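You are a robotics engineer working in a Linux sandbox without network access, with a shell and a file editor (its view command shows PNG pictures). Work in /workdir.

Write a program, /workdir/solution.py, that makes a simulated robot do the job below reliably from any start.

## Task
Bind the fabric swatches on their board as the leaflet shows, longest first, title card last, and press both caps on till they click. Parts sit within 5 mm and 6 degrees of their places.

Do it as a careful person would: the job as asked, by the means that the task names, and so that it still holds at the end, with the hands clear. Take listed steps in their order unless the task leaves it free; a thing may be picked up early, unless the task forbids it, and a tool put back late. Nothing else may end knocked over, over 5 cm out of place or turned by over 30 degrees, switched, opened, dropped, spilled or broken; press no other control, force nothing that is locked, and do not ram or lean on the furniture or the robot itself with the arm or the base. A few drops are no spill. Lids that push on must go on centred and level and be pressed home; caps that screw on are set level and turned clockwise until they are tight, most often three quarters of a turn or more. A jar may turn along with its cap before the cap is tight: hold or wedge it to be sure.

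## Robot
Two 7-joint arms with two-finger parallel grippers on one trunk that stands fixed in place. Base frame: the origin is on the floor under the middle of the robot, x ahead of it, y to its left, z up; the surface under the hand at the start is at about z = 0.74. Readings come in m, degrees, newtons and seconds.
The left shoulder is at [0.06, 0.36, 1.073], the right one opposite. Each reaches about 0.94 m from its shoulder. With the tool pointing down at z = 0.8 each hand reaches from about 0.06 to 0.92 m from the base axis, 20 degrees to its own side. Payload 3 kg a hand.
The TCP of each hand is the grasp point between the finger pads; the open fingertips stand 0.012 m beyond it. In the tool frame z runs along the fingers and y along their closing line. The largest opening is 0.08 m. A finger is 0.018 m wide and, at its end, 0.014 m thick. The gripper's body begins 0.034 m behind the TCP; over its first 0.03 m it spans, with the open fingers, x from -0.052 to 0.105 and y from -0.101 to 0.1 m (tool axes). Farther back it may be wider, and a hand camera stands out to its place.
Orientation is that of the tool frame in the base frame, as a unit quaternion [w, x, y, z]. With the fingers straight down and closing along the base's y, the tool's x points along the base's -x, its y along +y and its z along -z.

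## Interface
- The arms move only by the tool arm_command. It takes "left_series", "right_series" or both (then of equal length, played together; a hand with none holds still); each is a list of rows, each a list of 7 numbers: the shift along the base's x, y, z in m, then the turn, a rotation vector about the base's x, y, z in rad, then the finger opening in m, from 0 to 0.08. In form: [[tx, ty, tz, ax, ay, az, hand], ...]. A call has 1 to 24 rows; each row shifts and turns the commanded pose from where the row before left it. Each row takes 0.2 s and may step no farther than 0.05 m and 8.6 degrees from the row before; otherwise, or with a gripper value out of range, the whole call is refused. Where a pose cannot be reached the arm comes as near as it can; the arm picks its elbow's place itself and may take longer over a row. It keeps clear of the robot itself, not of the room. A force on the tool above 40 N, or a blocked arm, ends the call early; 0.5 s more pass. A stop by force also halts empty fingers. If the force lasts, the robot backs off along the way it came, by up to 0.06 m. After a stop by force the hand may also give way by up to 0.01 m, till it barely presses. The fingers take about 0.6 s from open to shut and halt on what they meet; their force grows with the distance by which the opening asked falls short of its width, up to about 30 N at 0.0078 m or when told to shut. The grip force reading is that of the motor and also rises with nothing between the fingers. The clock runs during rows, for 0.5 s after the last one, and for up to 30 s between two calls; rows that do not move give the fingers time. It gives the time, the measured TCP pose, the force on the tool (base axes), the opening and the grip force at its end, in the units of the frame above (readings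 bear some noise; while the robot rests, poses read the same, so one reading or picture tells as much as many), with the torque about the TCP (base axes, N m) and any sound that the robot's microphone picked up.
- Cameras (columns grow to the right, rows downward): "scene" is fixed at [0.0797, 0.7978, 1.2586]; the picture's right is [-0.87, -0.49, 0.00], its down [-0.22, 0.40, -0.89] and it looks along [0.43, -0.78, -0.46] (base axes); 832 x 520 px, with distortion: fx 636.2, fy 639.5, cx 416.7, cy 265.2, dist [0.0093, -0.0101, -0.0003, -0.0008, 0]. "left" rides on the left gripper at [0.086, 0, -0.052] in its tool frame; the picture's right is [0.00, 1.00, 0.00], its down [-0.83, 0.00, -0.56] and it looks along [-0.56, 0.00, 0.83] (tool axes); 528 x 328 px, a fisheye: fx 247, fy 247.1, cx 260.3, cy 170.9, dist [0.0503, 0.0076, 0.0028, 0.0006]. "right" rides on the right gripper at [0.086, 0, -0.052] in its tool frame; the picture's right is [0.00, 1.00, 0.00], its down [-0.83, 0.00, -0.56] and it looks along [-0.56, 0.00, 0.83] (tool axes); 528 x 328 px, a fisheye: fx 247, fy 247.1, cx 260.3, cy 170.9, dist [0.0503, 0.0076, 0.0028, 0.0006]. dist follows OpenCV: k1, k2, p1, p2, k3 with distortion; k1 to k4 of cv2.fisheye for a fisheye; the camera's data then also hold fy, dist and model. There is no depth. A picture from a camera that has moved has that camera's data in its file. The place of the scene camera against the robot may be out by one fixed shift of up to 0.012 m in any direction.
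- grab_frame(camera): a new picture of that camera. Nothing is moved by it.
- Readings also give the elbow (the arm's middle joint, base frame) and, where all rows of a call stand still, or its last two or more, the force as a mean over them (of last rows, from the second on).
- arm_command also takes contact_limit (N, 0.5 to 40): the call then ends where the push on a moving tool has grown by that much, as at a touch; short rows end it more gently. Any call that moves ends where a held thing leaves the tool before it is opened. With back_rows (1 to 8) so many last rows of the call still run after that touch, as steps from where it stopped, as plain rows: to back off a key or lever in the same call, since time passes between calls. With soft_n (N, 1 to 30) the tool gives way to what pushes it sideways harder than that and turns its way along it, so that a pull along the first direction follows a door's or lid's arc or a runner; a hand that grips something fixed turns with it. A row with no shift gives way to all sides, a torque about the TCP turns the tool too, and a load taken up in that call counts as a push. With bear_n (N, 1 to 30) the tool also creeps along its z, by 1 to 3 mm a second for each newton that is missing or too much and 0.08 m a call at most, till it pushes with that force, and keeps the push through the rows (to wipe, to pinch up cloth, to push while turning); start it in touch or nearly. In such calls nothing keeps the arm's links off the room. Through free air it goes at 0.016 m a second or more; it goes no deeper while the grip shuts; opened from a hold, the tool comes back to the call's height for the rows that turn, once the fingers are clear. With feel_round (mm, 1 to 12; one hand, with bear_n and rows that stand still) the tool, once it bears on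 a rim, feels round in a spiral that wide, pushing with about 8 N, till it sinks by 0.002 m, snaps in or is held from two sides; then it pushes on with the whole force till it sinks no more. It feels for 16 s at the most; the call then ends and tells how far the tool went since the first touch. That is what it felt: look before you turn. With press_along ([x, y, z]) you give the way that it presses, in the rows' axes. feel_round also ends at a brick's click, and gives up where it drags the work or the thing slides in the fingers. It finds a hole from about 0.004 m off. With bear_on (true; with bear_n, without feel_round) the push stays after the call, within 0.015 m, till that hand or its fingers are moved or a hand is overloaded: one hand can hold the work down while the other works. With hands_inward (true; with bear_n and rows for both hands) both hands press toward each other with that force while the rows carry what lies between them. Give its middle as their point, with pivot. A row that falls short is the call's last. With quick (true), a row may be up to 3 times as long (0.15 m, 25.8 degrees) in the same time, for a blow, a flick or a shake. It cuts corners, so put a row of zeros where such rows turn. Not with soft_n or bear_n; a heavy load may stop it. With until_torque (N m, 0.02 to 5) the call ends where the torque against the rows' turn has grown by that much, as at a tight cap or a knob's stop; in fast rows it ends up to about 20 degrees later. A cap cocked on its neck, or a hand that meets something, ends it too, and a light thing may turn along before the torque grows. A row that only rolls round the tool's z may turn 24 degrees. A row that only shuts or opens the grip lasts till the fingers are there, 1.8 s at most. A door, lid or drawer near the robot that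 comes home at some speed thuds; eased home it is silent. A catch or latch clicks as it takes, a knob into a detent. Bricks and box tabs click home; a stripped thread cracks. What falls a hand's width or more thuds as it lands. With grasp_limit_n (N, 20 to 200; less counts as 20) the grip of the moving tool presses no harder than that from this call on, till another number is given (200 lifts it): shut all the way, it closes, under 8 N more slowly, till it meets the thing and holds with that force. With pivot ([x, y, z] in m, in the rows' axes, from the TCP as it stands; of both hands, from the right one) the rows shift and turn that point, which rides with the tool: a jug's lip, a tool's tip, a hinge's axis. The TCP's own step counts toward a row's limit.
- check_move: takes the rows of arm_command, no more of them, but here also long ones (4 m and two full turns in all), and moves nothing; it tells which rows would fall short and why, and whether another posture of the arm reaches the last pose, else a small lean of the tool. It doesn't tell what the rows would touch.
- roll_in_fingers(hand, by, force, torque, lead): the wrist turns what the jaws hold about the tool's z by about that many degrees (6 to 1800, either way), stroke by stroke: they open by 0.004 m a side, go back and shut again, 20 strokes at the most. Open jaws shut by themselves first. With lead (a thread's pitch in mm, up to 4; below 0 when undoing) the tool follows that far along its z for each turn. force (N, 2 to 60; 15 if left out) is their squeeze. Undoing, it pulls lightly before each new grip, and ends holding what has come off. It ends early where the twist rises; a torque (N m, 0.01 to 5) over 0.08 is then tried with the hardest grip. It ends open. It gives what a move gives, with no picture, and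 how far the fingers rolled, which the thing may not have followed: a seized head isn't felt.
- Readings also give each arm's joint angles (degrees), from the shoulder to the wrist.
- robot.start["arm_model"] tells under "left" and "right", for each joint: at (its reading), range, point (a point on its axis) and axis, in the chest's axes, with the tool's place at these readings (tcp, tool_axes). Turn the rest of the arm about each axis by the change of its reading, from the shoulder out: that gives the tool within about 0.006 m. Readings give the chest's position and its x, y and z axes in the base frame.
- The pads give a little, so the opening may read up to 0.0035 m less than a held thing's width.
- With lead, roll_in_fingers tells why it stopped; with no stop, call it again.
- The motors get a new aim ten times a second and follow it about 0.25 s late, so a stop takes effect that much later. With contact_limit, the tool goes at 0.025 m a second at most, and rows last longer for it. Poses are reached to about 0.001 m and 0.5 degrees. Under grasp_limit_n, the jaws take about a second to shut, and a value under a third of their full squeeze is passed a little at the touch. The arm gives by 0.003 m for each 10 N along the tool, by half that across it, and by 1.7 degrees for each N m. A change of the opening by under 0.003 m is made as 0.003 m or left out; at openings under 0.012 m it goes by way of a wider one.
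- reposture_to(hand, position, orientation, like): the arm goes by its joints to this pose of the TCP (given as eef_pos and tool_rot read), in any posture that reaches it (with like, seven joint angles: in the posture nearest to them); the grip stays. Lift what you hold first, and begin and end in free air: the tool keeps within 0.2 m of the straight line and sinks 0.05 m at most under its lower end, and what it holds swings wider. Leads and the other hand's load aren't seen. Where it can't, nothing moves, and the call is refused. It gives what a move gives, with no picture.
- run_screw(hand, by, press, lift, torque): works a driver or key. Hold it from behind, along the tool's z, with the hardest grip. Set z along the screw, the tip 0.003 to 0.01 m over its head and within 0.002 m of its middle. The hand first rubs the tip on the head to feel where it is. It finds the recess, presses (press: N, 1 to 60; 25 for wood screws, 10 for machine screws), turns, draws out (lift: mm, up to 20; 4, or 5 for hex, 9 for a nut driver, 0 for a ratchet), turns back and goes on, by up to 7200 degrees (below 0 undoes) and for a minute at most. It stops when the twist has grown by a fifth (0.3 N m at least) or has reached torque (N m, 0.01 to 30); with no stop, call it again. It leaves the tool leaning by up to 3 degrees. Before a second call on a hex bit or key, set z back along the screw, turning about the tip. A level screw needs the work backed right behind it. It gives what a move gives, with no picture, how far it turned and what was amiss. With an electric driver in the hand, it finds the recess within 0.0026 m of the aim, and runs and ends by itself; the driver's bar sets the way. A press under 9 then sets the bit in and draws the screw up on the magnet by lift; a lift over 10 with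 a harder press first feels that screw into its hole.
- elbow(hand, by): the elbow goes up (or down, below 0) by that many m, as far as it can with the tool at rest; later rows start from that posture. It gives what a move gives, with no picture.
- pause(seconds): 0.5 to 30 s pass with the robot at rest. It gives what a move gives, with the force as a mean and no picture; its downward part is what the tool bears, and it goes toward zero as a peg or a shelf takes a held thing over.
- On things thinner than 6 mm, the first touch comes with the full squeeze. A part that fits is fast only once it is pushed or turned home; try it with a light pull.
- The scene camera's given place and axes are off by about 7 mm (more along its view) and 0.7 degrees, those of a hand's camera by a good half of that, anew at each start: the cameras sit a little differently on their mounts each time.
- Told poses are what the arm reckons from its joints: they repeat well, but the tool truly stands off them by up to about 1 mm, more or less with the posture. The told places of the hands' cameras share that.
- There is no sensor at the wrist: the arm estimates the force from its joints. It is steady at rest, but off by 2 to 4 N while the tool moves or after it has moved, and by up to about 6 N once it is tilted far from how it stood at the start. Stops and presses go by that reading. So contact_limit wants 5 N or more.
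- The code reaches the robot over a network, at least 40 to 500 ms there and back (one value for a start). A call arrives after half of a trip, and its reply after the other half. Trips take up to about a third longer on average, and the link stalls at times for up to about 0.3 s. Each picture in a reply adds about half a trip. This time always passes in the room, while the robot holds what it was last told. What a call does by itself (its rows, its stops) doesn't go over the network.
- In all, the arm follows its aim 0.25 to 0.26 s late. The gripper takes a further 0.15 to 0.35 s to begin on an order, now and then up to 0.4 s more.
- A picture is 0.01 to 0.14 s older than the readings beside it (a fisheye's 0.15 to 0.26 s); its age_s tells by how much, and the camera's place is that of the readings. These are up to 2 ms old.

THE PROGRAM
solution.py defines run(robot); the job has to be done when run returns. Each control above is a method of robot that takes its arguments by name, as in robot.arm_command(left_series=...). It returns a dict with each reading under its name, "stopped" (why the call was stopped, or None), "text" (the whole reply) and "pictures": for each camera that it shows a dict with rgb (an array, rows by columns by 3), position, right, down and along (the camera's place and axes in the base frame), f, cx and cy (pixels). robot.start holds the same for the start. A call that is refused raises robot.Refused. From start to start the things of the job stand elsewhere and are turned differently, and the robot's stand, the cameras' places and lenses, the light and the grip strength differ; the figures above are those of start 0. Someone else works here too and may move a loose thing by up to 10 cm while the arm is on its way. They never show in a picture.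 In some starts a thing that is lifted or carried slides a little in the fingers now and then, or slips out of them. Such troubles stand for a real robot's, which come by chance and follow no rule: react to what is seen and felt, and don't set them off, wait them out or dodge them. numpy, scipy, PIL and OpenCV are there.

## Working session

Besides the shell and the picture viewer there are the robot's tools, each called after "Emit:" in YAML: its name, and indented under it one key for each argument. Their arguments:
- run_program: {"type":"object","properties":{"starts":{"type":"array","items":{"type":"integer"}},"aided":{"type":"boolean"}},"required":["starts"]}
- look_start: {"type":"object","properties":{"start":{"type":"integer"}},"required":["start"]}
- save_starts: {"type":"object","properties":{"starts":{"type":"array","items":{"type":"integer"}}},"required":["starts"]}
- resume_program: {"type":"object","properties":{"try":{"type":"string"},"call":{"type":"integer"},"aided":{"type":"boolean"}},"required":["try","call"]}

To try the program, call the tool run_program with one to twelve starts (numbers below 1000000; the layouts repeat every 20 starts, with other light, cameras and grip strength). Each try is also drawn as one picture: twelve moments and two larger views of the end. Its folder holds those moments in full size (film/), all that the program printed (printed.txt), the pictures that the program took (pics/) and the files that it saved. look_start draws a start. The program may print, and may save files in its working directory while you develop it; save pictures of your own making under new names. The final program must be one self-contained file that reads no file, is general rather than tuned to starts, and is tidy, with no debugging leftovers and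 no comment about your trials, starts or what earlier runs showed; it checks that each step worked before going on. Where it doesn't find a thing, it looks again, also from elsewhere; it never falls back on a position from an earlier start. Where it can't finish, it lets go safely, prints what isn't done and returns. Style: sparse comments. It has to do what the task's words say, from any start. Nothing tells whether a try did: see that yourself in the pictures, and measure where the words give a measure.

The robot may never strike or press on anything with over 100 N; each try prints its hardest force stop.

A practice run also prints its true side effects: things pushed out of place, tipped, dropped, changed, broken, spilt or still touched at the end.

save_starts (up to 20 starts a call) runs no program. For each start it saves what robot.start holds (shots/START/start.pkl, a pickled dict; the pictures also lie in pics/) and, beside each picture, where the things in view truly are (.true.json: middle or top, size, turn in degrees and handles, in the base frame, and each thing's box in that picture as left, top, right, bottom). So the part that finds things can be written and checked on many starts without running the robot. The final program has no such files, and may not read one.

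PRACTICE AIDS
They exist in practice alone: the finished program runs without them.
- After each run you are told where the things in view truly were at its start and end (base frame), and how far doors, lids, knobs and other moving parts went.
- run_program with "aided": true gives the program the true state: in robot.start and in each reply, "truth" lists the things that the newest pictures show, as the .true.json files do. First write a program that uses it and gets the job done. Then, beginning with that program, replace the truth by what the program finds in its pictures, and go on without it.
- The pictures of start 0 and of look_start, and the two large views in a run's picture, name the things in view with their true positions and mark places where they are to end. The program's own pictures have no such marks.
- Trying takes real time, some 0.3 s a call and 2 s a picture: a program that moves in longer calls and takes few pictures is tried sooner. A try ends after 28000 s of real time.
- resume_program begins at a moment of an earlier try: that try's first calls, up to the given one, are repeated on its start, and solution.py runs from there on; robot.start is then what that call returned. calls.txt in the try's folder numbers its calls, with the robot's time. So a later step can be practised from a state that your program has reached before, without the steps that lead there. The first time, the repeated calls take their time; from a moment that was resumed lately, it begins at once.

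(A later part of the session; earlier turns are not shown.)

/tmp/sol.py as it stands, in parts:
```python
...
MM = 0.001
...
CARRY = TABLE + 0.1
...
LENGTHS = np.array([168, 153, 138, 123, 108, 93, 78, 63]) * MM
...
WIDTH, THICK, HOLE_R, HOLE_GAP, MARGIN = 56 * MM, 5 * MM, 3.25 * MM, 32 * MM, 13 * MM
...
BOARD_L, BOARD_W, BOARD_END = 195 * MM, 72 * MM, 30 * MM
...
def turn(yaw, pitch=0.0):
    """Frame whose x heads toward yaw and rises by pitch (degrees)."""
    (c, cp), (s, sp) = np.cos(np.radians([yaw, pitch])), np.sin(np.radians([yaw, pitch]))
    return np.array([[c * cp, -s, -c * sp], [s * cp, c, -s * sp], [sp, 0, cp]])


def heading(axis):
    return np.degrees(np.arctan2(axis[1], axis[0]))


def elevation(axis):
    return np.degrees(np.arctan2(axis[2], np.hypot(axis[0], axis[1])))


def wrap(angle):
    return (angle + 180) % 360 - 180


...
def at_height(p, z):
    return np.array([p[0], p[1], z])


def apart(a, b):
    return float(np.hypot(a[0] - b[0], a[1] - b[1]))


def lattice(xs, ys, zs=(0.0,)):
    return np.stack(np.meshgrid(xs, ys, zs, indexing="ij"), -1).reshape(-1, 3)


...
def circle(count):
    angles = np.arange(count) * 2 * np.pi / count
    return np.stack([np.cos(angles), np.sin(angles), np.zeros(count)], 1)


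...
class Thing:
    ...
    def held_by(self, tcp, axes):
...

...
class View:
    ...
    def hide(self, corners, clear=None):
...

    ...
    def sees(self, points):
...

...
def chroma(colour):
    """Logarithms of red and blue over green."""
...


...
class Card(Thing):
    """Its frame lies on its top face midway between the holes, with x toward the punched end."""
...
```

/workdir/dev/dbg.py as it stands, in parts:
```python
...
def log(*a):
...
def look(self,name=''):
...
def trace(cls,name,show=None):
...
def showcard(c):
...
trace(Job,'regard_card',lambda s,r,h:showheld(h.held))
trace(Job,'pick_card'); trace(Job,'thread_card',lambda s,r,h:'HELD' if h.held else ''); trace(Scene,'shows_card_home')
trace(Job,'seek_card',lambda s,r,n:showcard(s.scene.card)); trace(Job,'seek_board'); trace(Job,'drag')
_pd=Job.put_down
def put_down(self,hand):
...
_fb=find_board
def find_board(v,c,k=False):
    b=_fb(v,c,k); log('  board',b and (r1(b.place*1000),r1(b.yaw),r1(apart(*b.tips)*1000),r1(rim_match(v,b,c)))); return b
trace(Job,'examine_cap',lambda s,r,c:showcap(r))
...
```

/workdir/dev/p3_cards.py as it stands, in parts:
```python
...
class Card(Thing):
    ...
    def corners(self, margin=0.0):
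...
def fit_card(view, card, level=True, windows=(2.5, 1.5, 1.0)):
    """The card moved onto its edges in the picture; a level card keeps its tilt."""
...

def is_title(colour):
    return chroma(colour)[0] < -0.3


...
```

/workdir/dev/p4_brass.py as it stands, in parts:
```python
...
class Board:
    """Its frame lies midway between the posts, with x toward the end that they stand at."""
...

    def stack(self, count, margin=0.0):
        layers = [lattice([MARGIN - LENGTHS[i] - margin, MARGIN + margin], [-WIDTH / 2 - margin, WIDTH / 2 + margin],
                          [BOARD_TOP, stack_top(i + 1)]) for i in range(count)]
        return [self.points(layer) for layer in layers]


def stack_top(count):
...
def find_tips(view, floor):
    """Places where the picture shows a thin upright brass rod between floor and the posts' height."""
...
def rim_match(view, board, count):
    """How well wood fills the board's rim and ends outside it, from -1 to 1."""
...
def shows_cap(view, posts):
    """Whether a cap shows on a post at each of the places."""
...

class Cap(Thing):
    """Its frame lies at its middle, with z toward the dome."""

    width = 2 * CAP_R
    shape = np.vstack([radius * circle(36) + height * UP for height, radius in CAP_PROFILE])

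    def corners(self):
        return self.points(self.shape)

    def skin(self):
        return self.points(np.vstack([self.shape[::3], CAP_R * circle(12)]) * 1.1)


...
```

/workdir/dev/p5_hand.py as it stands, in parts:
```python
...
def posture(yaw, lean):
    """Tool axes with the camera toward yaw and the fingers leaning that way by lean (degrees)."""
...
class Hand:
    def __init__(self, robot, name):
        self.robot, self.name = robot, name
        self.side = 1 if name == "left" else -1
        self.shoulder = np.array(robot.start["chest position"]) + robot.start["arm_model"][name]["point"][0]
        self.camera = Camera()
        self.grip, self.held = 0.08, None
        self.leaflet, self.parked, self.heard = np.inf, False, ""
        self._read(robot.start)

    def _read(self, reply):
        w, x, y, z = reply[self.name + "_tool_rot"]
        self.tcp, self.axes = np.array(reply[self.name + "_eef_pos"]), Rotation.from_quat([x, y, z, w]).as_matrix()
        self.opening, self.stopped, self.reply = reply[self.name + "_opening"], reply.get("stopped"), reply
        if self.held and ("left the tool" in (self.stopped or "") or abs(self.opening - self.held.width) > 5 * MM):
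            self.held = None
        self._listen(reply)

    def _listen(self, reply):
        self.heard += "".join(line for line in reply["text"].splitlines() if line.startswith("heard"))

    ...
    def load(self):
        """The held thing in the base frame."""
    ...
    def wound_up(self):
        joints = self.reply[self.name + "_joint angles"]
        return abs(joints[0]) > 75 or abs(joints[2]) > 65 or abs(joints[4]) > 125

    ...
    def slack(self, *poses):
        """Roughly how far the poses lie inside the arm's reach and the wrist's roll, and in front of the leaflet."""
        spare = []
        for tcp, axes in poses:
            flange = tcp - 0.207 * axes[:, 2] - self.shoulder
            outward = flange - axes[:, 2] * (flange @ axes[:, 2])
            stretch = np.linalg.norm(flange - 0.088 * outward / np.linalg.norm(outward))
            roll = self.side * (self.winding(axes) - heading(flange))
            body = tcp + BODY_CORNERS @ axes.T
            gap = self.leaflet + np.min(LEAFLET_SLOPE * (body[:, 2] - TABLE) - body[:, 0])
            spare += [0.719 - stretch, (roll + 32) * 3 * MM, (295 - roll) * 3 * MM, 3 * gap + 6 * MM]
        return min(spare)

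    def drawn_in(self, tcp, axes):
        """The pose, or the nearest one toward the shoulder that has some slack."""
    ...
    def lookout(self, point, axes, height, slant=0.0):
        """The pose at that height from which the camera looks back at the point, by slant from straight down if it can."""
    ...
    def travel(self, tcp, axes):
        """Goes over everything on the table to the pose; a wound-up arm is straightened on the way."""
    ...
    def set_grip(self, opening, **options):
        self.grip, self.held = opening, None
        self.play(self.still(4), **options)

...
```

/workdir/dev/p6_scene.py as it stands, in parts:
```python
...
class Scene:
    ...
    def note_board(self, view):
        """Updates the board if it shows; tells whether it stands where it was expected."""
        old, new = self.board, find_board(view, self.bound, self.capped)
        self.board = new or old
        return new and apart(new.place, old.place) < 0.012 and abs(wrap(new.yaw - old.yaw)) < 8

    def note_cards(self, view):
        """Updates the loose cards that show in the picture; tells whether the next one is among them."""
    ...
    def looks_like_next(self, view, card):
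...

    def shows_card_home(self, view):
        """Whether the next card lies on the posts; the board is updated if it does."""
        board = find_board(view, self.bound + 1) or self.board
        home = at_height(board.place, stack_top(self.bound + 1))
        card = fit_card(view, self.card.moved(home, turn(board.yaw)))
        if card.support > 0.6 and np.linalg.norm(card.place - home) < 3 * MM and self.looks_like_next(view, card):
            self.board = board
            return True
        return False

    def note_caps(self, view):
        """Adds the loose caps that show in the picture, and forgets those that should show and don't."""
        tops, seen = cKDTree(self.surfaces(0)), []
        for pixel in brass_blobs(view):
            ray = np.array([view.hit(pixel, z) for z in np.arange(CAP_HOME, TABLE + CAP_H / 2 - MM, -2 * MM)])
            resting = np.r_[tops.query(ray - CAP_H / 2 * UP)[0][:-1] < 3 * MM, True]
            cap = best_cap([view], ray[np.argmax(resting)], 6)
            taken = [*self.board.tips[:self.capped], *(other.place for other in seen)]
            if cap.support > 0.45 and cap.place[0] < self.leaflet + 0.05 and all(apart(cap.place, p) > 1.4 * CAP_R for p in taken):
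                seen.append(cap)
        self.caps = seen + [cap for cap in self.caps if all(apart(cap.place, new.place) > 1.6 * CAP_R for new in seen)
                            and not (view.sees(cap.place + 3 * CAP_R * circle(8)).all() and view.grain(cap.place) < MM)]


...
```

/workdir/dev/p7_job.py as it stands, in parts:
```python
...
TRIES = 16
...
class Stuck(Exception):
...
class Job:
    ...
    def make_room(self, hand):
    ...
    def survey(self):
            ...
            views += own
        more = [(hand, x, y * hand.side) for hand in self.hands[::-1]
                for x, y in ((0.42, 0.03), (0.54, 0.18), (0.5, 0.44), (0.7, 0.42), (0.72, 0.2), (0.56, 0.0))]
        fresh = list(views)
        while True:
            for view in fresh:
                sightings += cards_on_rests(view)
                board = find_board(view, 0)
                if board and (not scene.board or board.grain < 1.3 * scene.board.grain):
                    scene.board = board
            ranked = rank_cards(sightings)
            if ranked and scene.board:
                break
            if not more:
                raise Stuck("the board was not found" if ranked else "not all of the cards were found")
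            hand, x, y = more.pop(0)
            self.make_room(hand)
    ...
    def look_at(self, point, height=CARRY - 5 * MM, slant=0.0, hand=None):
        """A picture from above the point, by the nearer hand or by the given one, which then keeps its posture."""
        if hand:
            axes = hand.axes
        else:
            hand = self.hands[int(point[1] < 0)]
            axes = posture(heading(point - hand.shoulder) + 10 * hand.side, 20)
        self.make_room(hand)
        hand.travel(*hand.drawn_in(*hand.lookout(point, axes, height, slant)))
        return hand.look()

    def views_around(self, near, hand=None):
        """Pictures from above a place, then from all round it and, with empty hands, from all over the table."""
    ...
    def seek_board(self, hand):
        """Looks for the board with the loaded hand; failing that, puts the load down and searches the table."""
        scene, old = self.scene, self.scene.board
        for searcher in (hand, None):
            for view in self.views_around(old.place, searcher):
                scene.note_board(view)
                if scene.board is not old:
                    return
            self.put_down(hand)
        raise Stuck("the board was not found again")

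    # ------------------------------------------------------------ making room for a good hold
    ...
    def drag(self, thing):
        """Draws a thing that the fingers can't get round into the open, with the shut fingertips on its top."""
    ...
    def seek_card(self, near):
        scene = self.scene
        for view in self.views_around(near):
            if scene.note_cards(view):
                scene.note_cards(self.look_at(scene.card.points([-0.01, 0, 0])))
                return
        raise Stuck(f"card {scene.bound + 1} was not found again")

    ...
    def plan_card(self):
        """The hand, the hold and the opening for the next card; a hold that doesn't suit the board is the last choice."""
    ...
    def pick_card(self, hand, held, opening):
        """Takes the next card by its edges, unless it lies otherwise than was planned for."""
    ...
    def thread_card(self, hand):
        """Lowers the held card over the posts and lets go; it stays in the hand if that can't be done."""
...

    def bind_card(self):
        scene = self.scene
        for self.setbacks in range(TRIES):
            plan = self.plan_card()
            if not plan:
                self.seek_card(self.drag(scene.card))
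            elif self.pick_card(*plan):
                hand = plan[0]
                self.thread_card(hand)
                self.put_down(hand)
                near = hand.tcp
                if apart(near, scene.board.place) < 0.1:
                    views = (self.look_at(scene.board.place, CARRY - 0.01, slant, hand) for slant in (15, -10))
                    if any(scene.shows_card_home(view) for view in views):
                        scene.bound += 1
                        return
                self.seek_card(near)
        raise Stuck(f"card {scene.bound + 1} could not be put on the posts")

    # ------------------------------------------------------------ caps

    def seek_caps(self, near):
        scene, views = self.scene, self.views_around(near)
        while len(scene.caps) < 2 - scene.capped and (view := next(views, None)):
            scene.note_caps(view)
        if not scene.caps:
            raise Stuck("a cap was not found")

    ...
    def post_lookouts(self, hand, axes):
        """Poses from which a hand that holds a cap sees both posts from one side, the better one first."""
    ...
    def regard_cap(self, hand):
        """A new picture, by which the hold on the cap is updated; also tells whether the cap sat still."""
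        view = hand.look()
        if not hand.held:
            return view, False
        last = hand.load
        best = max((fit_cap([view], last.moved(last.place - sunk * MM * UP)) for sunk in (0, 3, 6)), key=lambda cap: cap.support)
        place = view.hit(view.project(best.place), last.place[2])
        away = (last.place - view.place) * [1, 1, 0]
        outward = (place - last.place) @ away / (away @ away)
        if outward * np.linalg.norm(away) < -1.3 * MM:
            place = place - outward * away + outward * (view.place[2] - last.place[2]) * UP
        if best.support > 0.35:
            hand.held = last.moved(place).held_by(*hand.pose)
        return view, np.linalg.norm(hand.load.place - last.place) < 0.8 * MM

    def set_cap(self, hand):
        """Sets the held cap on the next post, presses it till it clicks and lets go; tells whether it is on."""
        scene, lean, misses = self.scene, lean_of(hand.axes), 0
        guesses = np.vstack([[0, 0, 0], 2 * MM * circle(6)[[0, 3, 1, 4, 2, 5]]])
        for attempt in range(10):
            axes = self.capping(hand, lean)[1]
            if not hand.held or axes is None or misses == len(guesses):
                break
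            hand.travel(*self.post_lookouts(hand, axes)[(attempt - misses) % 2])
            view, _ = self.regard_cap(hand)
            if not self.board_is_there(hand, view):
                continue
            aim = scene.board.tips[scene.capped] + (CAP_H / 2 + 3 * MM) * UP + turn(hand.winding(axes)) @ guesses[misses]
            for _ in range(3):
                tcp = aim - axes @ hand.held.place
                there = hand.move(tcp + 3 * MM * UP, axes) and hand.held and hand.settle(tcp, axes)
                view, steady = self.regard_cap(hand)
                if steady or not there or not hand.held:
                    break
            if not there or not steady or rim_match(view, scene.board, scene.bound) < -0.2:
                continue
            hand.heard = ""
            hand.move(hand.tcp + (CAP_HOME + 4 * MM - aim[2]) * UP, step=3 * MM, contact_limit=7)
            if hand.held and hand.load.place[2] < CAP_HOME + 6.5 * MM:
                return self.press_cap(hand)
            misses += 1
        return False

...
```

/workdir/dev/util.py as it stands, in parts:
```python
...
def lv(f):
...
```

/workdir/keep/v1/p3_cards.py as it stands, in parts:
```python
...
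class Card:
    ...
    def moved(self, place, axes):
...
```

View /tmp/m.png

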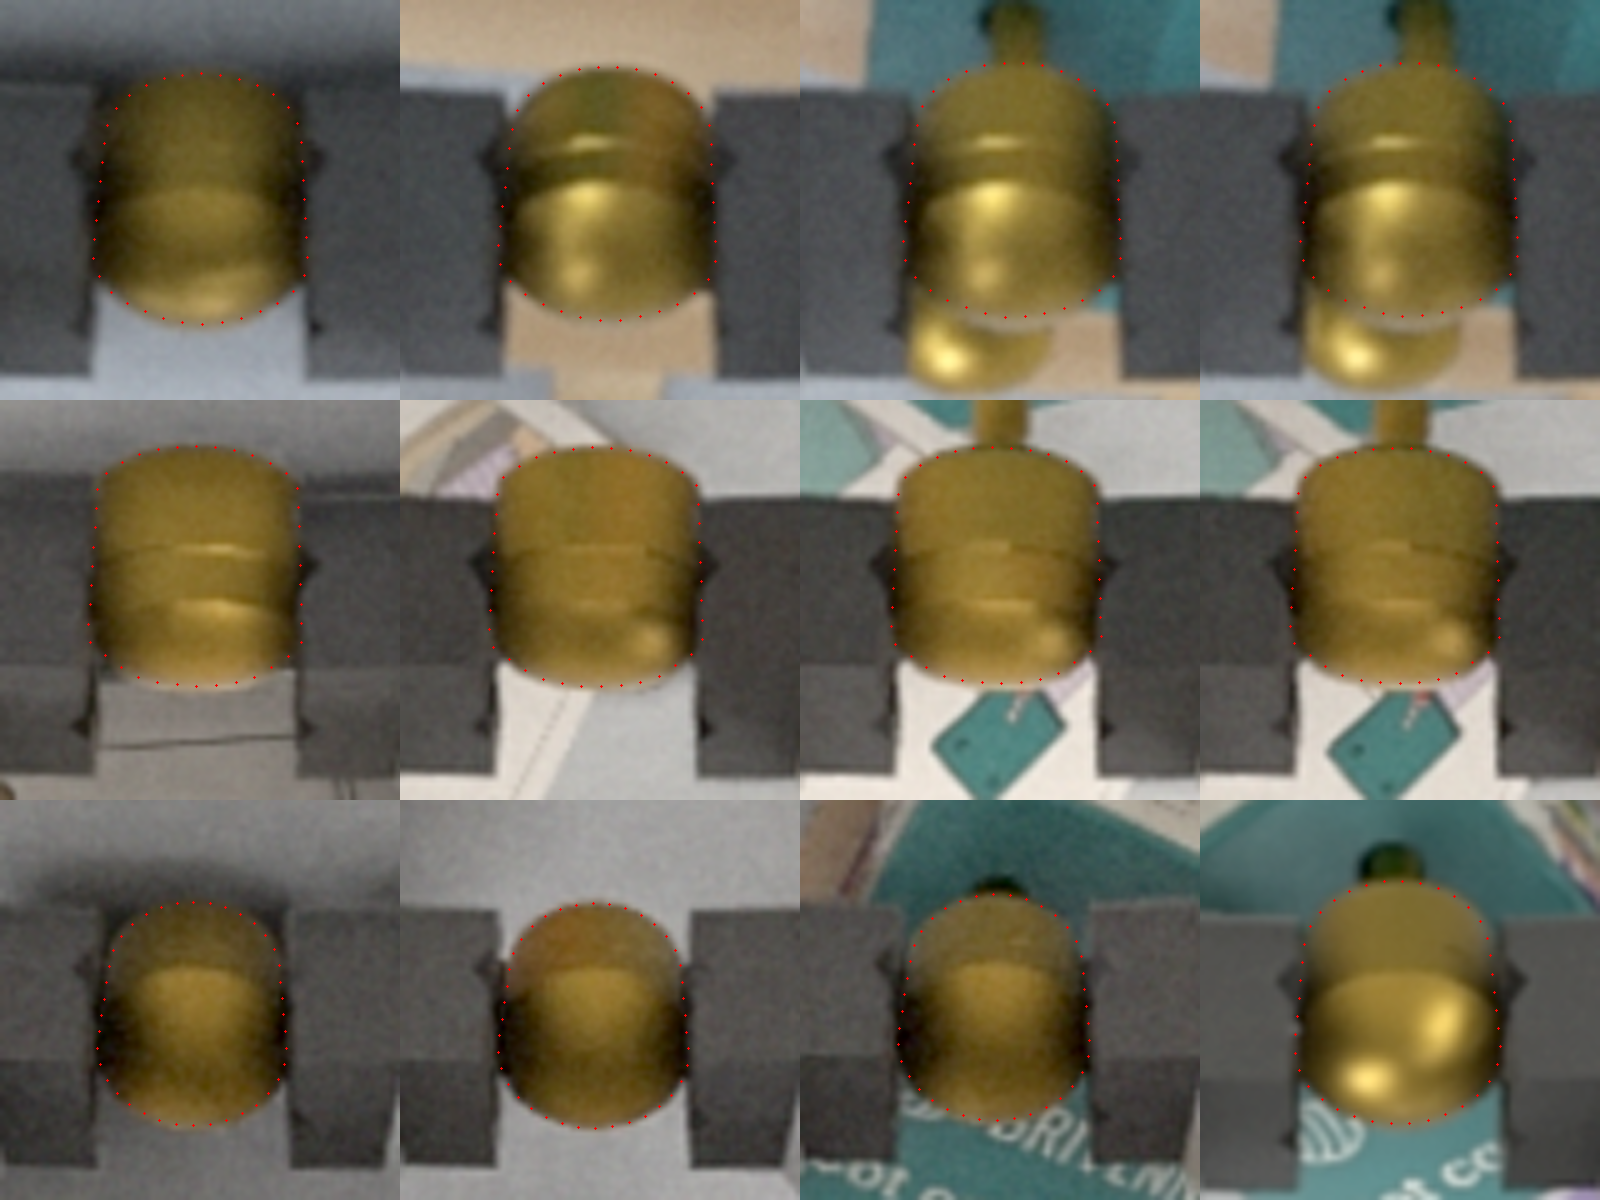

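```bash
cd /workdir/dev; mkdir -p ../keep/v2; cp p*.py dbg.py ../keep/v2/; python - <<'E'
import re
def sub(f,a,b):
    s=open(f).read(); assert s.count(a)==1,(f,a,s.count(a)); open(f,'w').write(s.replace(a,b))

# A: find_board with what is known
s=open('p4_brass.py').read()
i=s.index('def find_board('); j=s.index('class Cap(Thing)')
s=s[:i]+'''def find_board(view, count, capped=False, known=None):
    """The board with that many cards on it and perhaps a cap on its left post, or None; its known place needs less proof."""
    tips = find_tips(view, stack_top(count))
    best, most = None, 0.0
    for right, first in tips:
        grain, around = float(view.grain(right)), right + HOLE_GAP * circle(180)
        for left, second in [(left, first) for left in around[shows_cap(view, around)]] if capped else tips:
            board, score = Board(left, right, grain), min(first, second)
            if abs(apart(left, right) - HOLE_GAP) > MM + 2 * grain or (known and abs(wrap(board.yaw - known.yaw)) > 90):
                continue
            match = rim_match(view, board, count) + 0.6 * (score > 0.6 and board.stands_like(known))
            if match > 0.3 and match * score > most:
                best, most = board, match * score
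    return best


'''+s[j:]
open('p4_brass.py','w').write(s)
sub('p4_brass.py','''    def stack(self, count, margin=0.0):''','''    def stands_like(self, other):
        return other is not None and apart(self.place, other.place) < 0.012 and abs(wrap(self.yaw - other.yaw)) < 8

    def stack(self, count, margin=0.0):''')
sub('p6_scene.py','''        old, new = self.board, find_board(view, self.bound, self.capped)
        self.board = new or old
        return new and apart(new.place, old.place) < 0.012 and abs(wrap(new.yaw - old.yaw)) < 8''',
'''        old, new = self.board, find_board(view, self.bound, self.capped, self.board)
        self.board = new or old
        return old.stands_like(new)''')

# E: card home
s=open('p6_scene.py').read()
i=s.index('    def shows_card_home('); j=s.index('    def note_caps(')
s=s[:i]+'''    def note_card_home(self, view):
        """Counts the next card as bound if the picture shows it on both posts, and tells whether it does."""
        board = find_board(view, self.bound + 1, known=self.board)
        if not board:
            return False
        home = at_height(board.place, stack_top(self.bound + 1))
        card = fit_card(view, self.card.moved(home, turn(board.yaw)))
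        if card.support < 0.6 or np.linalg.norm(card.place - home) > 3 * MM:
            return False
        if not (self.looks_like_next(view, card) and is_uncovered(view, card)):
            return False
        self.board, self.bound = board, self.bound + 1
        return True

'''+s[j:]
open('p6_scene.py','w').write(s)
sub('p3_cards.py','''def is_title(colour):''','''def is_uncovered(view, card):
    """Whether its header and its fabric show where the card's pose wants them, along both of its edges."""
    def tone(x0, x1, side):
        points = card.points(lattice(np.arange(x0, x1 + 1) * MM, side * np.arange(21, 26) * MM))
        colour = np.median(view.colour(points), 0)
        return np.r_[chroma(colour), 0.5 * np.log(colour[1] + 6)] if view.sees(points).all() else np.full(3, np.nan)

    header, start, middle = (np.array([tone(x0, x1, side) for side in (1, -1)]) for x0, x1 in ((-9, 9), (-24, -15), (-45, -29)))
    if card.title:
        return bool(np.all(np.vstack([header, start, middle])[:, 0] < -0.3))
    contrast = np.linalg.norm(middle - header, axis=1).min()
    return bool(np.all(np.linalg.norm(np.vstack([start, middle]) - middle.mean(0), axis=1) < 0.5 * contrast))


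def is_title(colour):''')

# G: released
sub('p5_hand.py','''        self.grip, self.held = 0.08, None
''','''        self.grip, self.held, self.released = 0.08, None, None
''')
sub('p5_hand.py','''abs(self.opening - self.held.width) > 5 * MM):
            self.held = None
''','''abs(self.opening - self.held.width) > 5 * MM):
            self._lose()
''')
sub('p5_hand.py','''    def _listen(self, reply):''','''    def _lose(self):
        if self.held:
            self.released, self.held = self.load, None

    def _listen(self, reply):''')
sub('p5_hand.py','''        self.grip, self.held = opening, None
''','''        self._lose()
        self.grip = opening
''')
# C: wrist bend
sub('p5_hand.py','''abs(joints[4]) > 125''','''abs(joints[4]) > 100''')
sub('p5_hand.py','''        """Roughly how far the poses lie inside the arm's reach and the wrist's roll, and in front of the leaflet."""''',
'''        """Roughly how far the poses lie inside the arm's reach and the wrist's range, and in front of the leaflet."""''')
sub('p5_hand.py','''            stretch = np.linalg.norm(flange - 0.088 * outward / np.linalg.norm(outward))
''','''            wrist = flange - 0.088 * outward / np.linalg.norm(outward)
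            stretch = np.linalg.norm(wrist)
            forearm = elevation(wrist) - 12 - np.degrees(np.arccos(min(1, (stretch + 0.0476 / stretch) / 0.786)))
            bend = 90 + forearm - np.degrees(np.arcsin(axes[:, 2] @ turn(heading(flange))[:, 0]))
''')
sub('p5_hand.py','''(295 - roll) * 3 * MM, 3 * gap + 6 * MM]''','''(295 - roll) * 3 * MM, max(bend - 7, 1) * 3 * MM, 3 * gap + 6 * MM]''')
sub('p7_job.py','''        if hand:
            axes = hand.axes
        else:
            hand = self.hands[int(point[1] < 0)]
            axes = posture(heading(point - hand.shoulder) + 10 * hand.side, 20)
        self.make_room(hand)
        hand.travel(*hand.drawn_in(*hand.lookout(point, axes, height, slant)))
        return hand.look()
''','''        if hand:
            postures = [hand.axes]
        else:
            hand = self.hands[int(point[1] < 0)]
            postures = [posture(heading(point - hand.shoulder) + 10 * hand.side, lean) for lean in (20, 12, 4, -4, -12)]
        self.make_room(hand)
        poses = [hand.drawn_in(*hand.lookout(point, axes, height, slant)) for axes in postures]
        hand.travel(*max(poses, key=lambda pose: min(hand.slack(pose), 0.01)))
        return hand.look()
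''')
# F
sub('p7_job.py','''if board and (not scene.board or board.grain < 1.3 * scene.board.grain):''',
'''if board and (not board.stands_like(scene.board) or board.grain < 1.3 * scene.board.grain):''')
# H
sub('p7_job.py','''            for view in self.views_around(old.place, searcher):
                scene.note_board(view)
''','''            for view in self.views_around(old.place, searcher):
                if hand.held:
                    view.hide(hand.load.corners())
                scene.note_board(view)
''')
sub('p7_job.py','''        for view in self.views_around(near):
            if scene.note_cards(view):
''','''        for view in self.views_around(near):
            if scene.note_card_home(view):
                return
            if scene.note_cards(view):
''')
s=open('p7_job.py').read()
i=s.index('    def bind_card('); j=s.index('    # ------------------------------------------------------------ caps')
s=s[:i]+'''    def bind_card(self):
        scene, index = self.scene, self.scene.bound
        for self.setbacks in range(TRIES):
            plan = self.plan_card()
            if not plan:
                self.seek_card(self.drag(scene.card))
            elif self.pick_card(*plan):
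                hand = plan[0]
                self.thread_card(hand)
                self.put_down(hand)
                near = hand.released.place
                views = (self.look_at(scene.board.place, CARRY - 0.01, slant, hand) for slant in (15, -10))
                if apart(near, scene.board.place) > 0.05 or not any(scene.note_card_home(view) for view in views):
                    self.seek_card(near)
            if scene.bound > index:
                return
        raise Stuck(f"card {index + 1} could not be put on the posts")

'''+s[j:]
open('p7_job.py','w').write(s)
sub('p7_job.py','''                self.put_down(hand)
                near = hand.tcp
        raise''','''                self.put_down(hand)
                near = hand.released.place
        raise''')
# B
sub('p7_job.py','''        away = (last.place - view.place) * [1, 1, 0]
''','''        sight = (last.place - view.place) / np.linalg.norm(last.place - view.place)
        if best.support < 0.35 or np.linalg.norm(np.cross(place - last.place, sight)) < 1.1 * MM:
            return view, True
        away = (last.place - view.place) * [1, 1, 0]
''')
sub('p7_job.py','''        if best.support > 0.35:
            hand.held = last.moved(place).held_by(*hand.pose)
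        return view, np.linalg.norm(hand.load.place - last.place) < 0.8 * MM
''','''        hand.held = last.moved(place).held_by(*hand.pose)
        return view, False
''')
# D
sub('p7_job.py','''            hand.travel(*self.post_lookouts(hand, axes)[(attempt - misses) % 2])''','''            hand.travel(*hand.drawn_in(*self.post_lookouts(hand, axes)[(attempt - misses) // 2 % 2]))''')
sub('dbg.py',"trace(Scene,'shows_card_home')","trace(Scene,'note_card_home')")
sub('dbg.py',"trace(Job,'seek_card',lambda s,r,n:showcard(s.scene.card))","trace(Job,'seek_card',lambda s,r,n:s.scene.bound<8 and showcard(s.scene.card))")
sub('dbg.py','''def find_board(v,c,k=False):
    b=_fb(v,c,k)''','''def find_board(v,c,k=False,known=None):
    b=_fb(v,c,k,known)''')
E
cat /tmp/off.py | head -60
```

```text
import sys; sys.path.insert(0,"/workdir/dev")
from util import *
class R:
    def __init__(s,n): s.start=pickle.load(open(f'/workdir/shots/{n}/start.pkl','rb'))
def build(n):
    job=Job(R(n)); sc=job.scene; T=truth(n)
    cs=sorted(tcards(T),key=lambda c:-c[0])
    if len(cs)<8: return None
    b=[t for t in T if t['name']=='swatch board'][0]; y=b['yaw']+90; f=turn(y)
    mid=np.array(b['centre'])+f[:,0]*(BOARD_L/2-BOARD_END)
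    sc.board=Board(mid+f[:,1]*0.016,mid-f[:,1]*0.016,MM)
    sc.lay_out([Card(at_height(p,ON_REST),turn(y),LENGTHS[i],i==7) for i,(L,p,y) in enumerate(cs)],[None]*8)
    sc.caps=[Cap(np.array(t['centre']),turn(0)) for t in T if 'cap' in t['name']]
    sc.leaflet=max([sc.leaflet]+[c.place[0]+CAP_R+12*MM for c in sc.caps])
    for h in job.hands: h.leaflet=sc.leaflet
    return job
if __name__=='__main__':
  for n in range(20):
    job=build(n)
    if not job: print(n,'incomplete'); continue
    sc=job.scene; out=[]; t0=time.time()
    for sc.bound in range(8):
        p=job.plan_card()
        if not p: out.append('NONE'); continue
        h,held,o=p; q=-held.place@held.axes*1000
        c=job.threading(h,held,sc.obstacles())[0]
        out.append('%s%d/%d/%d/%d%s'%(h.name[0],-q[0],round(np.degrees(np.arcsin(held.axes[2,0]))),round(q[2]),o*1000,'' if c<99 else '*'))
    sc.bound=8; t1=time.time()
    for sc.capped in range(2):
        cap=min(sc.caps,key=lambda c:apart(c.place,sc.board.place)); p=job.plan_cap(cap); sc.caps.remove(cap)
        out.append('NONE' if not p else '%s%d/%d/%d%s'%(p[0].name[0].upper(),p[0].winding(p[2]),round(lean_of(p[2])),p[3]*1000,'' if job.capping(p[0],lean_of(p[2]))[0]<99 else '*'))
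    print(n,' '.join(out),'%.1f %.1f'%(t1-t0,time.time()-t1))
```

```bash
cd /workdir; cat > /tmp/t4.py <<'E'
import sys,re; sys.path.insert(0,'/workdir/dev')
from util import *
import sol
TINT=[np.array(t) for t in [(-.2,.17),(.37,.06),(-.11,-.15),(.13,-.57),(.01,.01),(.36,-.45),(.15,.23),(-.42,0)]]
def ratio(view,card,how):
    def tone(x0, x1, side):
        points = card.points(lattice(np.arange(x0, x1 + 1) * MM, side * np.arange(21, 26) * MM))
        colour = how(view.colour(points), 0)
        return np.r_[chroma(colour), 0.5 * np.log(colour[1] + 6)] if view.sees(points).all() else np.full(3, np.nan)
    header, start, middle = (np.array([tone(x0, x1, side) for side in (1, -1)]) for x0, x1 in ((-9, 9), (-24, -15), (-45, -29)))
    if card.title: return np.vstack([header, start, middle])[:, 0].max()
    contrast = np.linalg.norm(middle - header, axis=1).min()
    return np.linalg.norm(np.vstack([start, middle]) - middle.mean(0), axis=1).max()/contrast
R={}
for r in sorted(glob.glob('/workdir/runs/01[567]_start*')):
    L=open(r+'/log.txt').read().split('\n'); n=0
    for i,l in enumerate(L):
        if 'HOME' in l and 'True' in l:
            f=[x for x in L[i-3:i] if 'look' in x]
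            if not f: continue
            v=lv(r+'/'+f[-1].split()[1]); 
            b=[t for t in v.truth if t['name']=='swatch board']
            if not b: n+=1; continue
            b=b[0]; y=b['yaw']+90; F=turn(y); mid=np.array(b['centre'])+F[:,0]*(BOARD_L/2-BOARD_END)
            known=Board(mid+F[:,1]*0.016,mid-F[:,1]*0.016,MM)
            B=find_board(v,n+1,known=known)
            home=at_height((B or known).place,stack_top(n+1))
            c=fit_card(v,Card(home,turn((B or known).yaw),LENGTHS[n],n==7))
            a,m=ratio(v,c,np.median),ratio(v,c,np.mean)
            R.setdefault(n,[]).append((a,m))
            if not B or c.support<0.7 or np.linalg.norm(c.place-home)>2*MM or not m<(0.4 if n<7 else -0.3): print(r[-11:],f[-1],n,bool(B),round(c.support,2),np.round((c.place-home)*1000,1),round(a,2),round(m,2))
            n+=1
for n,x in R.items(): print(n,len(x),np.round(np.nanmedian(x,0),2),np.round(np.nanmax(x,0),2))
E
python /tmp/t4.py; python /tmp/off.py
```

```text
0 r42/12/2/72 l35/-4/2/72 l35/4/2/72 r29/12/2/72 l29/-12/2/72 l49/20/2/72 r41/20/2/72 r35/4/2/72 L0/5/34 L40/5/34 1.4 2.9
1 l34/20/2/72 l35/4/2/72 r35/20/2/72 r29/4/2/72 l35/4/3/72 l49/20/2/72 r41/20/2/72 r34/-4/3/72 R10/5/34 L-10/5/34 1.4 2.5
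2 r42/12/2/72 l42/-4/2/72 r34/20/2/72 r35/4/3/72 l34/-4/2/72 r49/12/2/72 l34/-4/3/72 r35/4/2/72 R20/5/34 L-20/5/34 1.9 2.9
3 r48/4/2/72 l35/4/2/72 r35/12/2/72 r34/4/3/72 l35/4/3/72 l49/20/2/72 r42/12/2/72 r34/4/2/72 R30/5/34 R-100/14/34 1.7 2.6
4 r41/12/2/72 l35/12/2/72 l35/12/2/72 r28/12/2/72 l35/4/3/72 r41/4/2/72 l35/4/2/72 r34/4/2/72 R-40/5/34 L0/5/34 1.0 2.8
5 r34/4/2/72 l41/12/2/72 l48/4/3/72 r28/4/2/72 l34/4/3/72 r42/4/2/72 l34/4/2/72 r34/4/2/72 L-10/5/34 L90/5/34 2.0 2.8
6 r34/4/2/72 l35/12/2/72 r48/12/3/72 r29/4/2/72 l48/4/2/72 l49/12/2/72 l34/4/2/72 r34/-12/2/72 L-20/5/34 R20/5/34 2.4 2.1
7 r35/12/2/72 l35/4/2/72 r35/20/2/72 r29/12/2/72 l35/4/3/72 r41/4/2/72 l35/4/2/72 r34/4/2/72 R30/5/34 L59/5/34 1.6 2.2
8 l35/12/2/72 l35/12/2/72 l35/12/2/72 r29/20/2/72 l35/4/3/72 l49/12/2/72 l34/4/2/72 l35/12/2/72 L70/5/34 R-10/23/34 1.6 1.6
9 r34/12/2/72 l35/4/2/72 l35/12/2/72 r41/4/3/72 l35/4/3/72 l49/20/2/72 l34/4/2/72 r34/4/2/72 R-200/-14/34 L-20/14/34 1.2 3.0
10 r35/12/2/72 l42/12/2/72 r42/20/3/72 r29/4/2/72 l35/12/3/72 r48/12/2/72 l42/12/2/72 r35/4/2/72 R10/5/34 R-80/5/34 1.4 3.6
11 r34/20/2/72 l34/4/2/72 l34/4/2/72 r29/4/2/72 l29/-4/2/72 l49/20/2/72 l34/-4/3/72 r34/4/2/72 L150/5/34 L40/5/34 1.1 2.0
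12 r42/-4/2/72 l34/4/2/72 l14/-12/2/72 r35/-12/2/72 l34/4/3/72 l42/4/2/72 l34/4/2/72 r35/-12/2/72 R0/5/34 L140/5/34 2.4 2.7
13 r34/4/2/72 l41/12/2/72 l34/4/2/72 r29/12/2/72 l48/4/2/72 r41/4/2/72 l34/4/2/72 r34/4/2/72 L40/5/34 R-80/5/34 1.6 2.2
14 r42/12/2/72 l35/12/2/72 l35/12/2/72 r35/4/3/72 l35/4/3/72 r42/4/2/72 l35/4/2/72 r35/4/2/72 L70/5/34 R-120/14/34 1.3 2.2
15 l35/20/2/72 l35/20/2/72 l35/20/2/72 r35/-4/2/72 l35/4/3/72 l49/12/2/72 l41/12/2/72 l35/20/2/72 R20/5/34 L90/5/34 0.7 2.6
16 l34/20/2/72 l35/4/2/72 r35/20/2/72 r34/4/3/72 l35/4/3/72 l49/20/2/72 r41/20/2/72 r34/4/2/72 R30/14/34 L20/14/34 1.6 2.1
17 r42/4/2/72 l34/12/2/72 l34/12/2/72 r28/4/2/72 l48/4/2/72 l49/20/2/72 l34/4/2/72 r34/4/2/72 L-10/5/34 L110/5/34 1.1 1.8
18 r42/12/2/72 l35/4/2/72 l35/12/2/72 r29/4/2/72 l35/4/3/72 r49/12/2/72 l34/4/2/72 r34/4/2/72 L-10/5/34 R-80/5/34 1.0 2.0
19 r35/20/2/72 l34/4/2/72 l34/4/2/72 r29/20/2/72 l34/4/3/72 l49/12/2/72 l34/4/2/72 r35/12/2/72 L190/-14/34 L-10/5/34 1.3 1.6Traceback (most recent call last):
  File "/tmp/t4.py", line 28, in <module>
    c=fit_card(v,Card(home,turn((B or known).yaw),LENGTHS[n],n==7))
                                                  ~~~~~~~^^^
IndexError: index 8 is out of bounds for axis 0 with size 8
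```

```bash
cd /workdir; sed -i 's/max(bend - 7, 1) \* 3 \* MM/max(bend + 6, 1) * 3 * MM/' dev/p5_hand.py; sed -i 's/hand.travel(\*max(poses, key=lambda pose: min(hand.slack(pose), 0.01)))/hand.travel(*max(poses, key=lambda pose: min(hand.slack(pose), 0.04)))/' dev/p7_job.py; python /tmp/off.py; sed -i "s/if 'HOME' in l and 'True' in l:/if 'HOME' in l and 'True' in l and n<8:/" /tmp/t4.py; python /tmp/t4.py; grep -c HOME runs/016_start10/log.txt; grep HOME -B3 runs/016_start10/log.txt | head -12 | cut -c1-150
```

```text
0 r35/20/2/72 l35/4/2/72 l35/12/2/72 r29/20/2/72 l29/-4/2/72 l49/20/2/72 l35/4/2/72 r35/12/2/72 L0/5/34 L40/5/34 0.9 2.1
1 r34/12/2/72 l35/12/2/72 r35/20/2/72 r29/12/2/72 l35/4/3/72 l49/20/2/72 l35/4/2/72 r34/4/2/72 R10/5/34 R0/5/34 0.7 2.2
2 r35/20/2/72 l34/4/2/72 r34/20/2/72 r29/12/2/72 l34/-4/2/72 r49/20/2/72 l34/4/2/72 r35/12/2/72 L0/5/34 R-30/5/34 0.9 2.3
3 r34/12/2/72 l35/12/2/72 r35/20/2/72 r28/12/2/72 l35/4/3/72 l49/20/2/72 r42/20/2/72 r34/12/2/72 L80/5/34 R-50/5/34 0.8 1.9
4 r35/20/2/72 l35/20/2/72 l35/20/2/72 r28/20/2/72 l35/4/3/72 r41/4/2/72 l42/12/2/72 r35/20/2/72 R0/5/34 R10/5/34 0.7 2.5
5 r34/12/2/72 l35/20/2/72 r34/27/2/72 r28/12/2/72 l34/4/3/72 l49/20/2/72 l41/12/2/72 r34/12/2/72 R0/5/34 L20/5/34 0.9 2.1
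6 r34/12/2/72 l41/12/2/72 r35/27/2/67 r29/12/2/72 l48/4/2/72 l49/20/2/72 l41/12/2/72 r34/4/2/72 R10/5/34 L0/5/34 1.4 2.0
7 r35/12/2/72 l35/12/2/72 l35/12/2/72 r29/20/2/72 l35/4/3/72 l49/20/2/72 l35/4/2/72 r35/12/2/72 R30/5/34 L-20/5/34 0.8 2.0
8 l35/20/2/72 l35/20/2/72 l35/20/2/72 r29/12/2/72 l35/4/3/72 l49/20/2/72 l42/20/2/72 r35/12/2/72 L0/5/34 R-10/23/34 0.7 1.4
9 r35/20/2/72 l35/12/2/72 l34/20/2/72 r28/12/2/72 l35/4/3/72 r49/20/2/72 l42/20/2/72 r34/12/2/72 R-200/-14/34 R-30/14/34 0.6 2.3
10 r35/20/2/72 l35/20/2/72 l35/27/2/72 r29/12/2/72 l57/20/2/72 r48/20/2/72 l42/20/2/72 r35/12/2/72 R10/5/34 R0/5/34 0.5 3.2
11 r34/20/2/72 l34/12/2/72 l34/12/2/72 r29/12/2/72 l34/4/3/72 r49/20/2/72 l34/4/2/72 r34/12/2/72 L30/5/34 L-10/5/34 0.6 1.7
12 r42/-4/2/72 l34/4/2/72 l14/-12/2/72 r35/-12/2/72 l34/4/3/72 l42/4/2/72 l34/4/2/72 r35/-12/2/72 R0/5/34 L20/5/34 2.3 2.4
13 r34/20/2/72 l41/12/2/72 l34/12/2/72 r29/20/2/72 l48/4/2/72 r48/20/2/72 l41/12/2/72 r34/20/2/72 L20/5/34 R0/5/34 0.6 1.9
14 r35/20/2/72 l35/12/2/72 l35/20/2/72 r29/12/2/72 l35/4/3/72 r49/20/2/72 l42/12/2/72 r35/12/2/72 L10/5/34 R-70/5/34 0.7 1.9
15 l35/20/2/72 l35/20/2/72 l35/20/2/72 r35/-4/2/72 l57/20/2/72 l49/20/2/72 l41/20/2/72 l35/20/2/72 L0/5/34 L10/5/34 0.5 2.1
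16 r34/12/2/72 l35/12/2/72 l35/20/2/72 r29/12/2/72 l35/4/3/72 l49/20/2/72 l42/12/2/72 r34/4/2/72 R30/23/34 L-10/14/34 0.7 1.8
17 r35/12/2/72 l41/12/2/72 l34/20/2/72 r28/12/2/72 l34/12/3/72 l49/20/2/72 l41/12/2/72 r35/12/2/72 R10/5/34 L30/5/34 0.8 1.8
18 r34/20/2/72 l35/12/2/72 l35/20/2/72 r29/12/2/72 l35/4/3/72 r49/20/2/72 l41/12/2/72 r34/12/2/72 R0/5/34 R-10/5/34 0.6 1.9
19 r35/20/2/72 l34/12/2/72 l34/12/2/72 r29/20/2/72 l34/4/3/72 r49/20/2/72 l41/12/2/72 r35/20/2/72 L190/-14/34 L-10/5/34 0.6 1.4
/015_start2   look v036.pkl 2 True 0.77 [ 0.6 -0.1  0.1] 0.82 0.76
/015_start2   look v050.pkl 4 True 0.82 [ 0.1 -0.4  0.1] 1.4 1.06
/015_start3   look v038.pkl 2 True 0.87 [0.2 0.  0.9] 0.51 0.54
/015_start3   look v045.pkl 3 True 0.83 [1.5 0.1 0.6] 0.43 0.49
/015_start3   look v052.pkl 4 True 0.88 [-0.3  0.1 -0.1] 0.37 0.46
/015_start4   look v029.pkl 1 True 0.86 [ 0.1 -0.   0.2] 0.5 0.45
/015_start4   look v066.pkl 2 True 0.86 [0.5 0.2 0.3] 0.76 0.82
/015_start4   look v084.pkl 4 True 0.9 [ 0.6  0.1 -0.2] 0.6 0.63
/015_start5   look v029.pkl 1 True 0.89 [ 0.1 -0.2  0.1] 0.39 0.43
/015_start5   look v050.pkl 4 True 0.86 [ 0.8 -0.1  0.7] 0.36 0.44
/015_start6   look v051.pkl 4 True 0.88 [-0.2 -0.4  0.7] 0.57 0.65
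/016_start1   look v036.pkl 2 True 0.8 [0.7 0.3 1.3] 0.68 0.67
/016_start1   look v043.pkl 3 True 0.72 [1.8 0.2 0.5] 0.24 0.41
/016_start1   look v050.pkl 4 True 0.86 [0.4 0.3 0.7] 0.36 0.43
016_start10   look v022.pkl 0 True 0.9 [0.2 0.4 0.5] 0.15 0.61
016_start10   look v051.pkl 2 True 0.92 [-0.2  0.   1.1] 0.76 0.7
016_start11   look v036.pkl 2 True 0.9 [-0.  -0.4  0. ] 0.59 0.43
016_start12   look v022.pkl 0 True 0.9 [-0.4  0.4  0.3] 3.45 3.15
016_start12   look v029.pkl 1 True 0.86 [-0.5 -0.4  0.7] 2.83 2.41
016_start13   look v036.pkl 2 True 0.86 [0.2 0.1 0.7] 0.96 0.78
016_start13   look v050.pkl 4 True 0.89 [0.6 0.3 0. ] 0.5 0.6
016_start14   look v029.pkl 1 True 0.85 [-0.2  0.1  0.1] 0.36 0.48
016_start14   look v036.pkl 2 True 0.84 [0.2 0.2 0.6] 1.13 1.49
016_start16   look v036.pkl 2 True 0.8 [-0.1  0.1  0.5] 0.81 0.67
016_start16   look v043.pkl 3 True 0.9 [ 0.7 -0.5  0.4] 0.19 0.41
016_start17   look v022.pkl 0 True 0.87 [-0.1  0.2 -0.3] 0.45 0.47
016_start17   look v029.pkl 1 True 0.92 [0.3 0.1 0.5] 0.44 0.46
016_start17   look v036.pkl 2 True 0.82 [0.4 0.1 1.2] 0.94 0.85
016_start17   look v050.pkl 4 True 0.84 [0.4 0.1 0.5] 0.49 0.5
016_start18   look v043.pkl 3 True 0.63 [2.4 0.5 1.4] 0.26 0.44
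/016_start9   look v029.pkl 1 True 0.88 [ 0.2 -0.2  0.6] 0.52 0.47
/016_start9   look v036.pkl 2 True 0.87 [0.7 0.1 1.3] 1.01 0.79
/016_start9   look v050.pkl 4 True 0.84 [-0.3 -0.6  1. ] 0.34 0.4
/017_start1   look v027.pkl 1 True 0.71 [ 0.3  0.4 -1.6] 1.04 0.97
/017_start1   look v034.pkl 2 True 0.88 [ 0.6 -0.1  1. ] 0.76 0.64
/017_start1   look v048.pkl 4 True 0.83 [0.5 0.2 0.7] 1.75 1.4
/017_start1   look v062.pkl 6 True 0.85 [-0.5  0.1  0.1] 0.51 0.57
017_start12   look v027.pkl 0 True 0.89 [-0.4 -0.   0.3] 3.22 1.47
017_start12   look v041.pkl 2 True 0.85 [-0.6  0.5  0.8] 1.3 1.04
017_start16   look v036.pkl 2 True 0.79 [ 0.6 -0.4  0.8] 0.73 0.69
017_start16   look v050.pkl 4 True 0.78 [0.2 0.  0.1] 1.45 1.38
017_start19   look v067.pkl 4 True 0.82 [ 0.5 -0.2  0.3] 0.56 0.52
/017_start9   look v037.pkl 2 True 0.86 [0.2 0.  0.8] 0.61 0.58
/017_start9   look v065.pkl 6 True 0.87 [0.6 0.1 0.5] 0.45 0.47
0 26 [0.25 0.27] [3.45 3.15]
1 26 [0.35 0.32] [2.83 2.41]
2 24 [0.64 0.61] [1.3  1.49]
3 24 [0.27 0.31] [0.43 0.49]
4 24 [0.35 0.4 ] [1.75 1.4 ]
5 24 [0.11 0.15] [0.33 0.32]
6 24 [0.24 0.2 ] [0.61 0.57]
7 24 [-0.56 -0.53] [-0.51 -0.48]
10
  play r 3 {} -> [0.7215, -0.0415, 0.8299] hd -7.8 F [0.7, -0.4, -1.2] T [0.08, 0.06, 0.05] op 0.0684 0.1 t 109.3    [6, 50, 25, 88, -39, 41, -122]
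  look v022.pkl
  board ([755.3, -47.2, 802.0], -8.2, 32.3, 0.9)
CARD_IS_HOME True
--
  play l 3 {} -> [0.7205, -0.0422, 0.8301] hd -7.6 F [0.0, 0.1, 0.6] T [-0.21, -0.13, 0.05] op 0.0684 0.1 t 149.2    [16, 53, 20, 82, -42, 34, -129]
  look v029.pkl
  board ([755.3, -46.3, 802.0], -7.7, 32.4, 0.9)
CARD_IS_HOME True
--
  play l 3 {} -> [0.6756, -0.035, 0.8297] hd -7.7 F [0.6, 0.1, 1.4] T [-0.3, -0.22, 0.06] op 0.0677 0.1 t 263.1    [28, 44, 4, 98, -44, 19, -118]
  look v051.pkl
```

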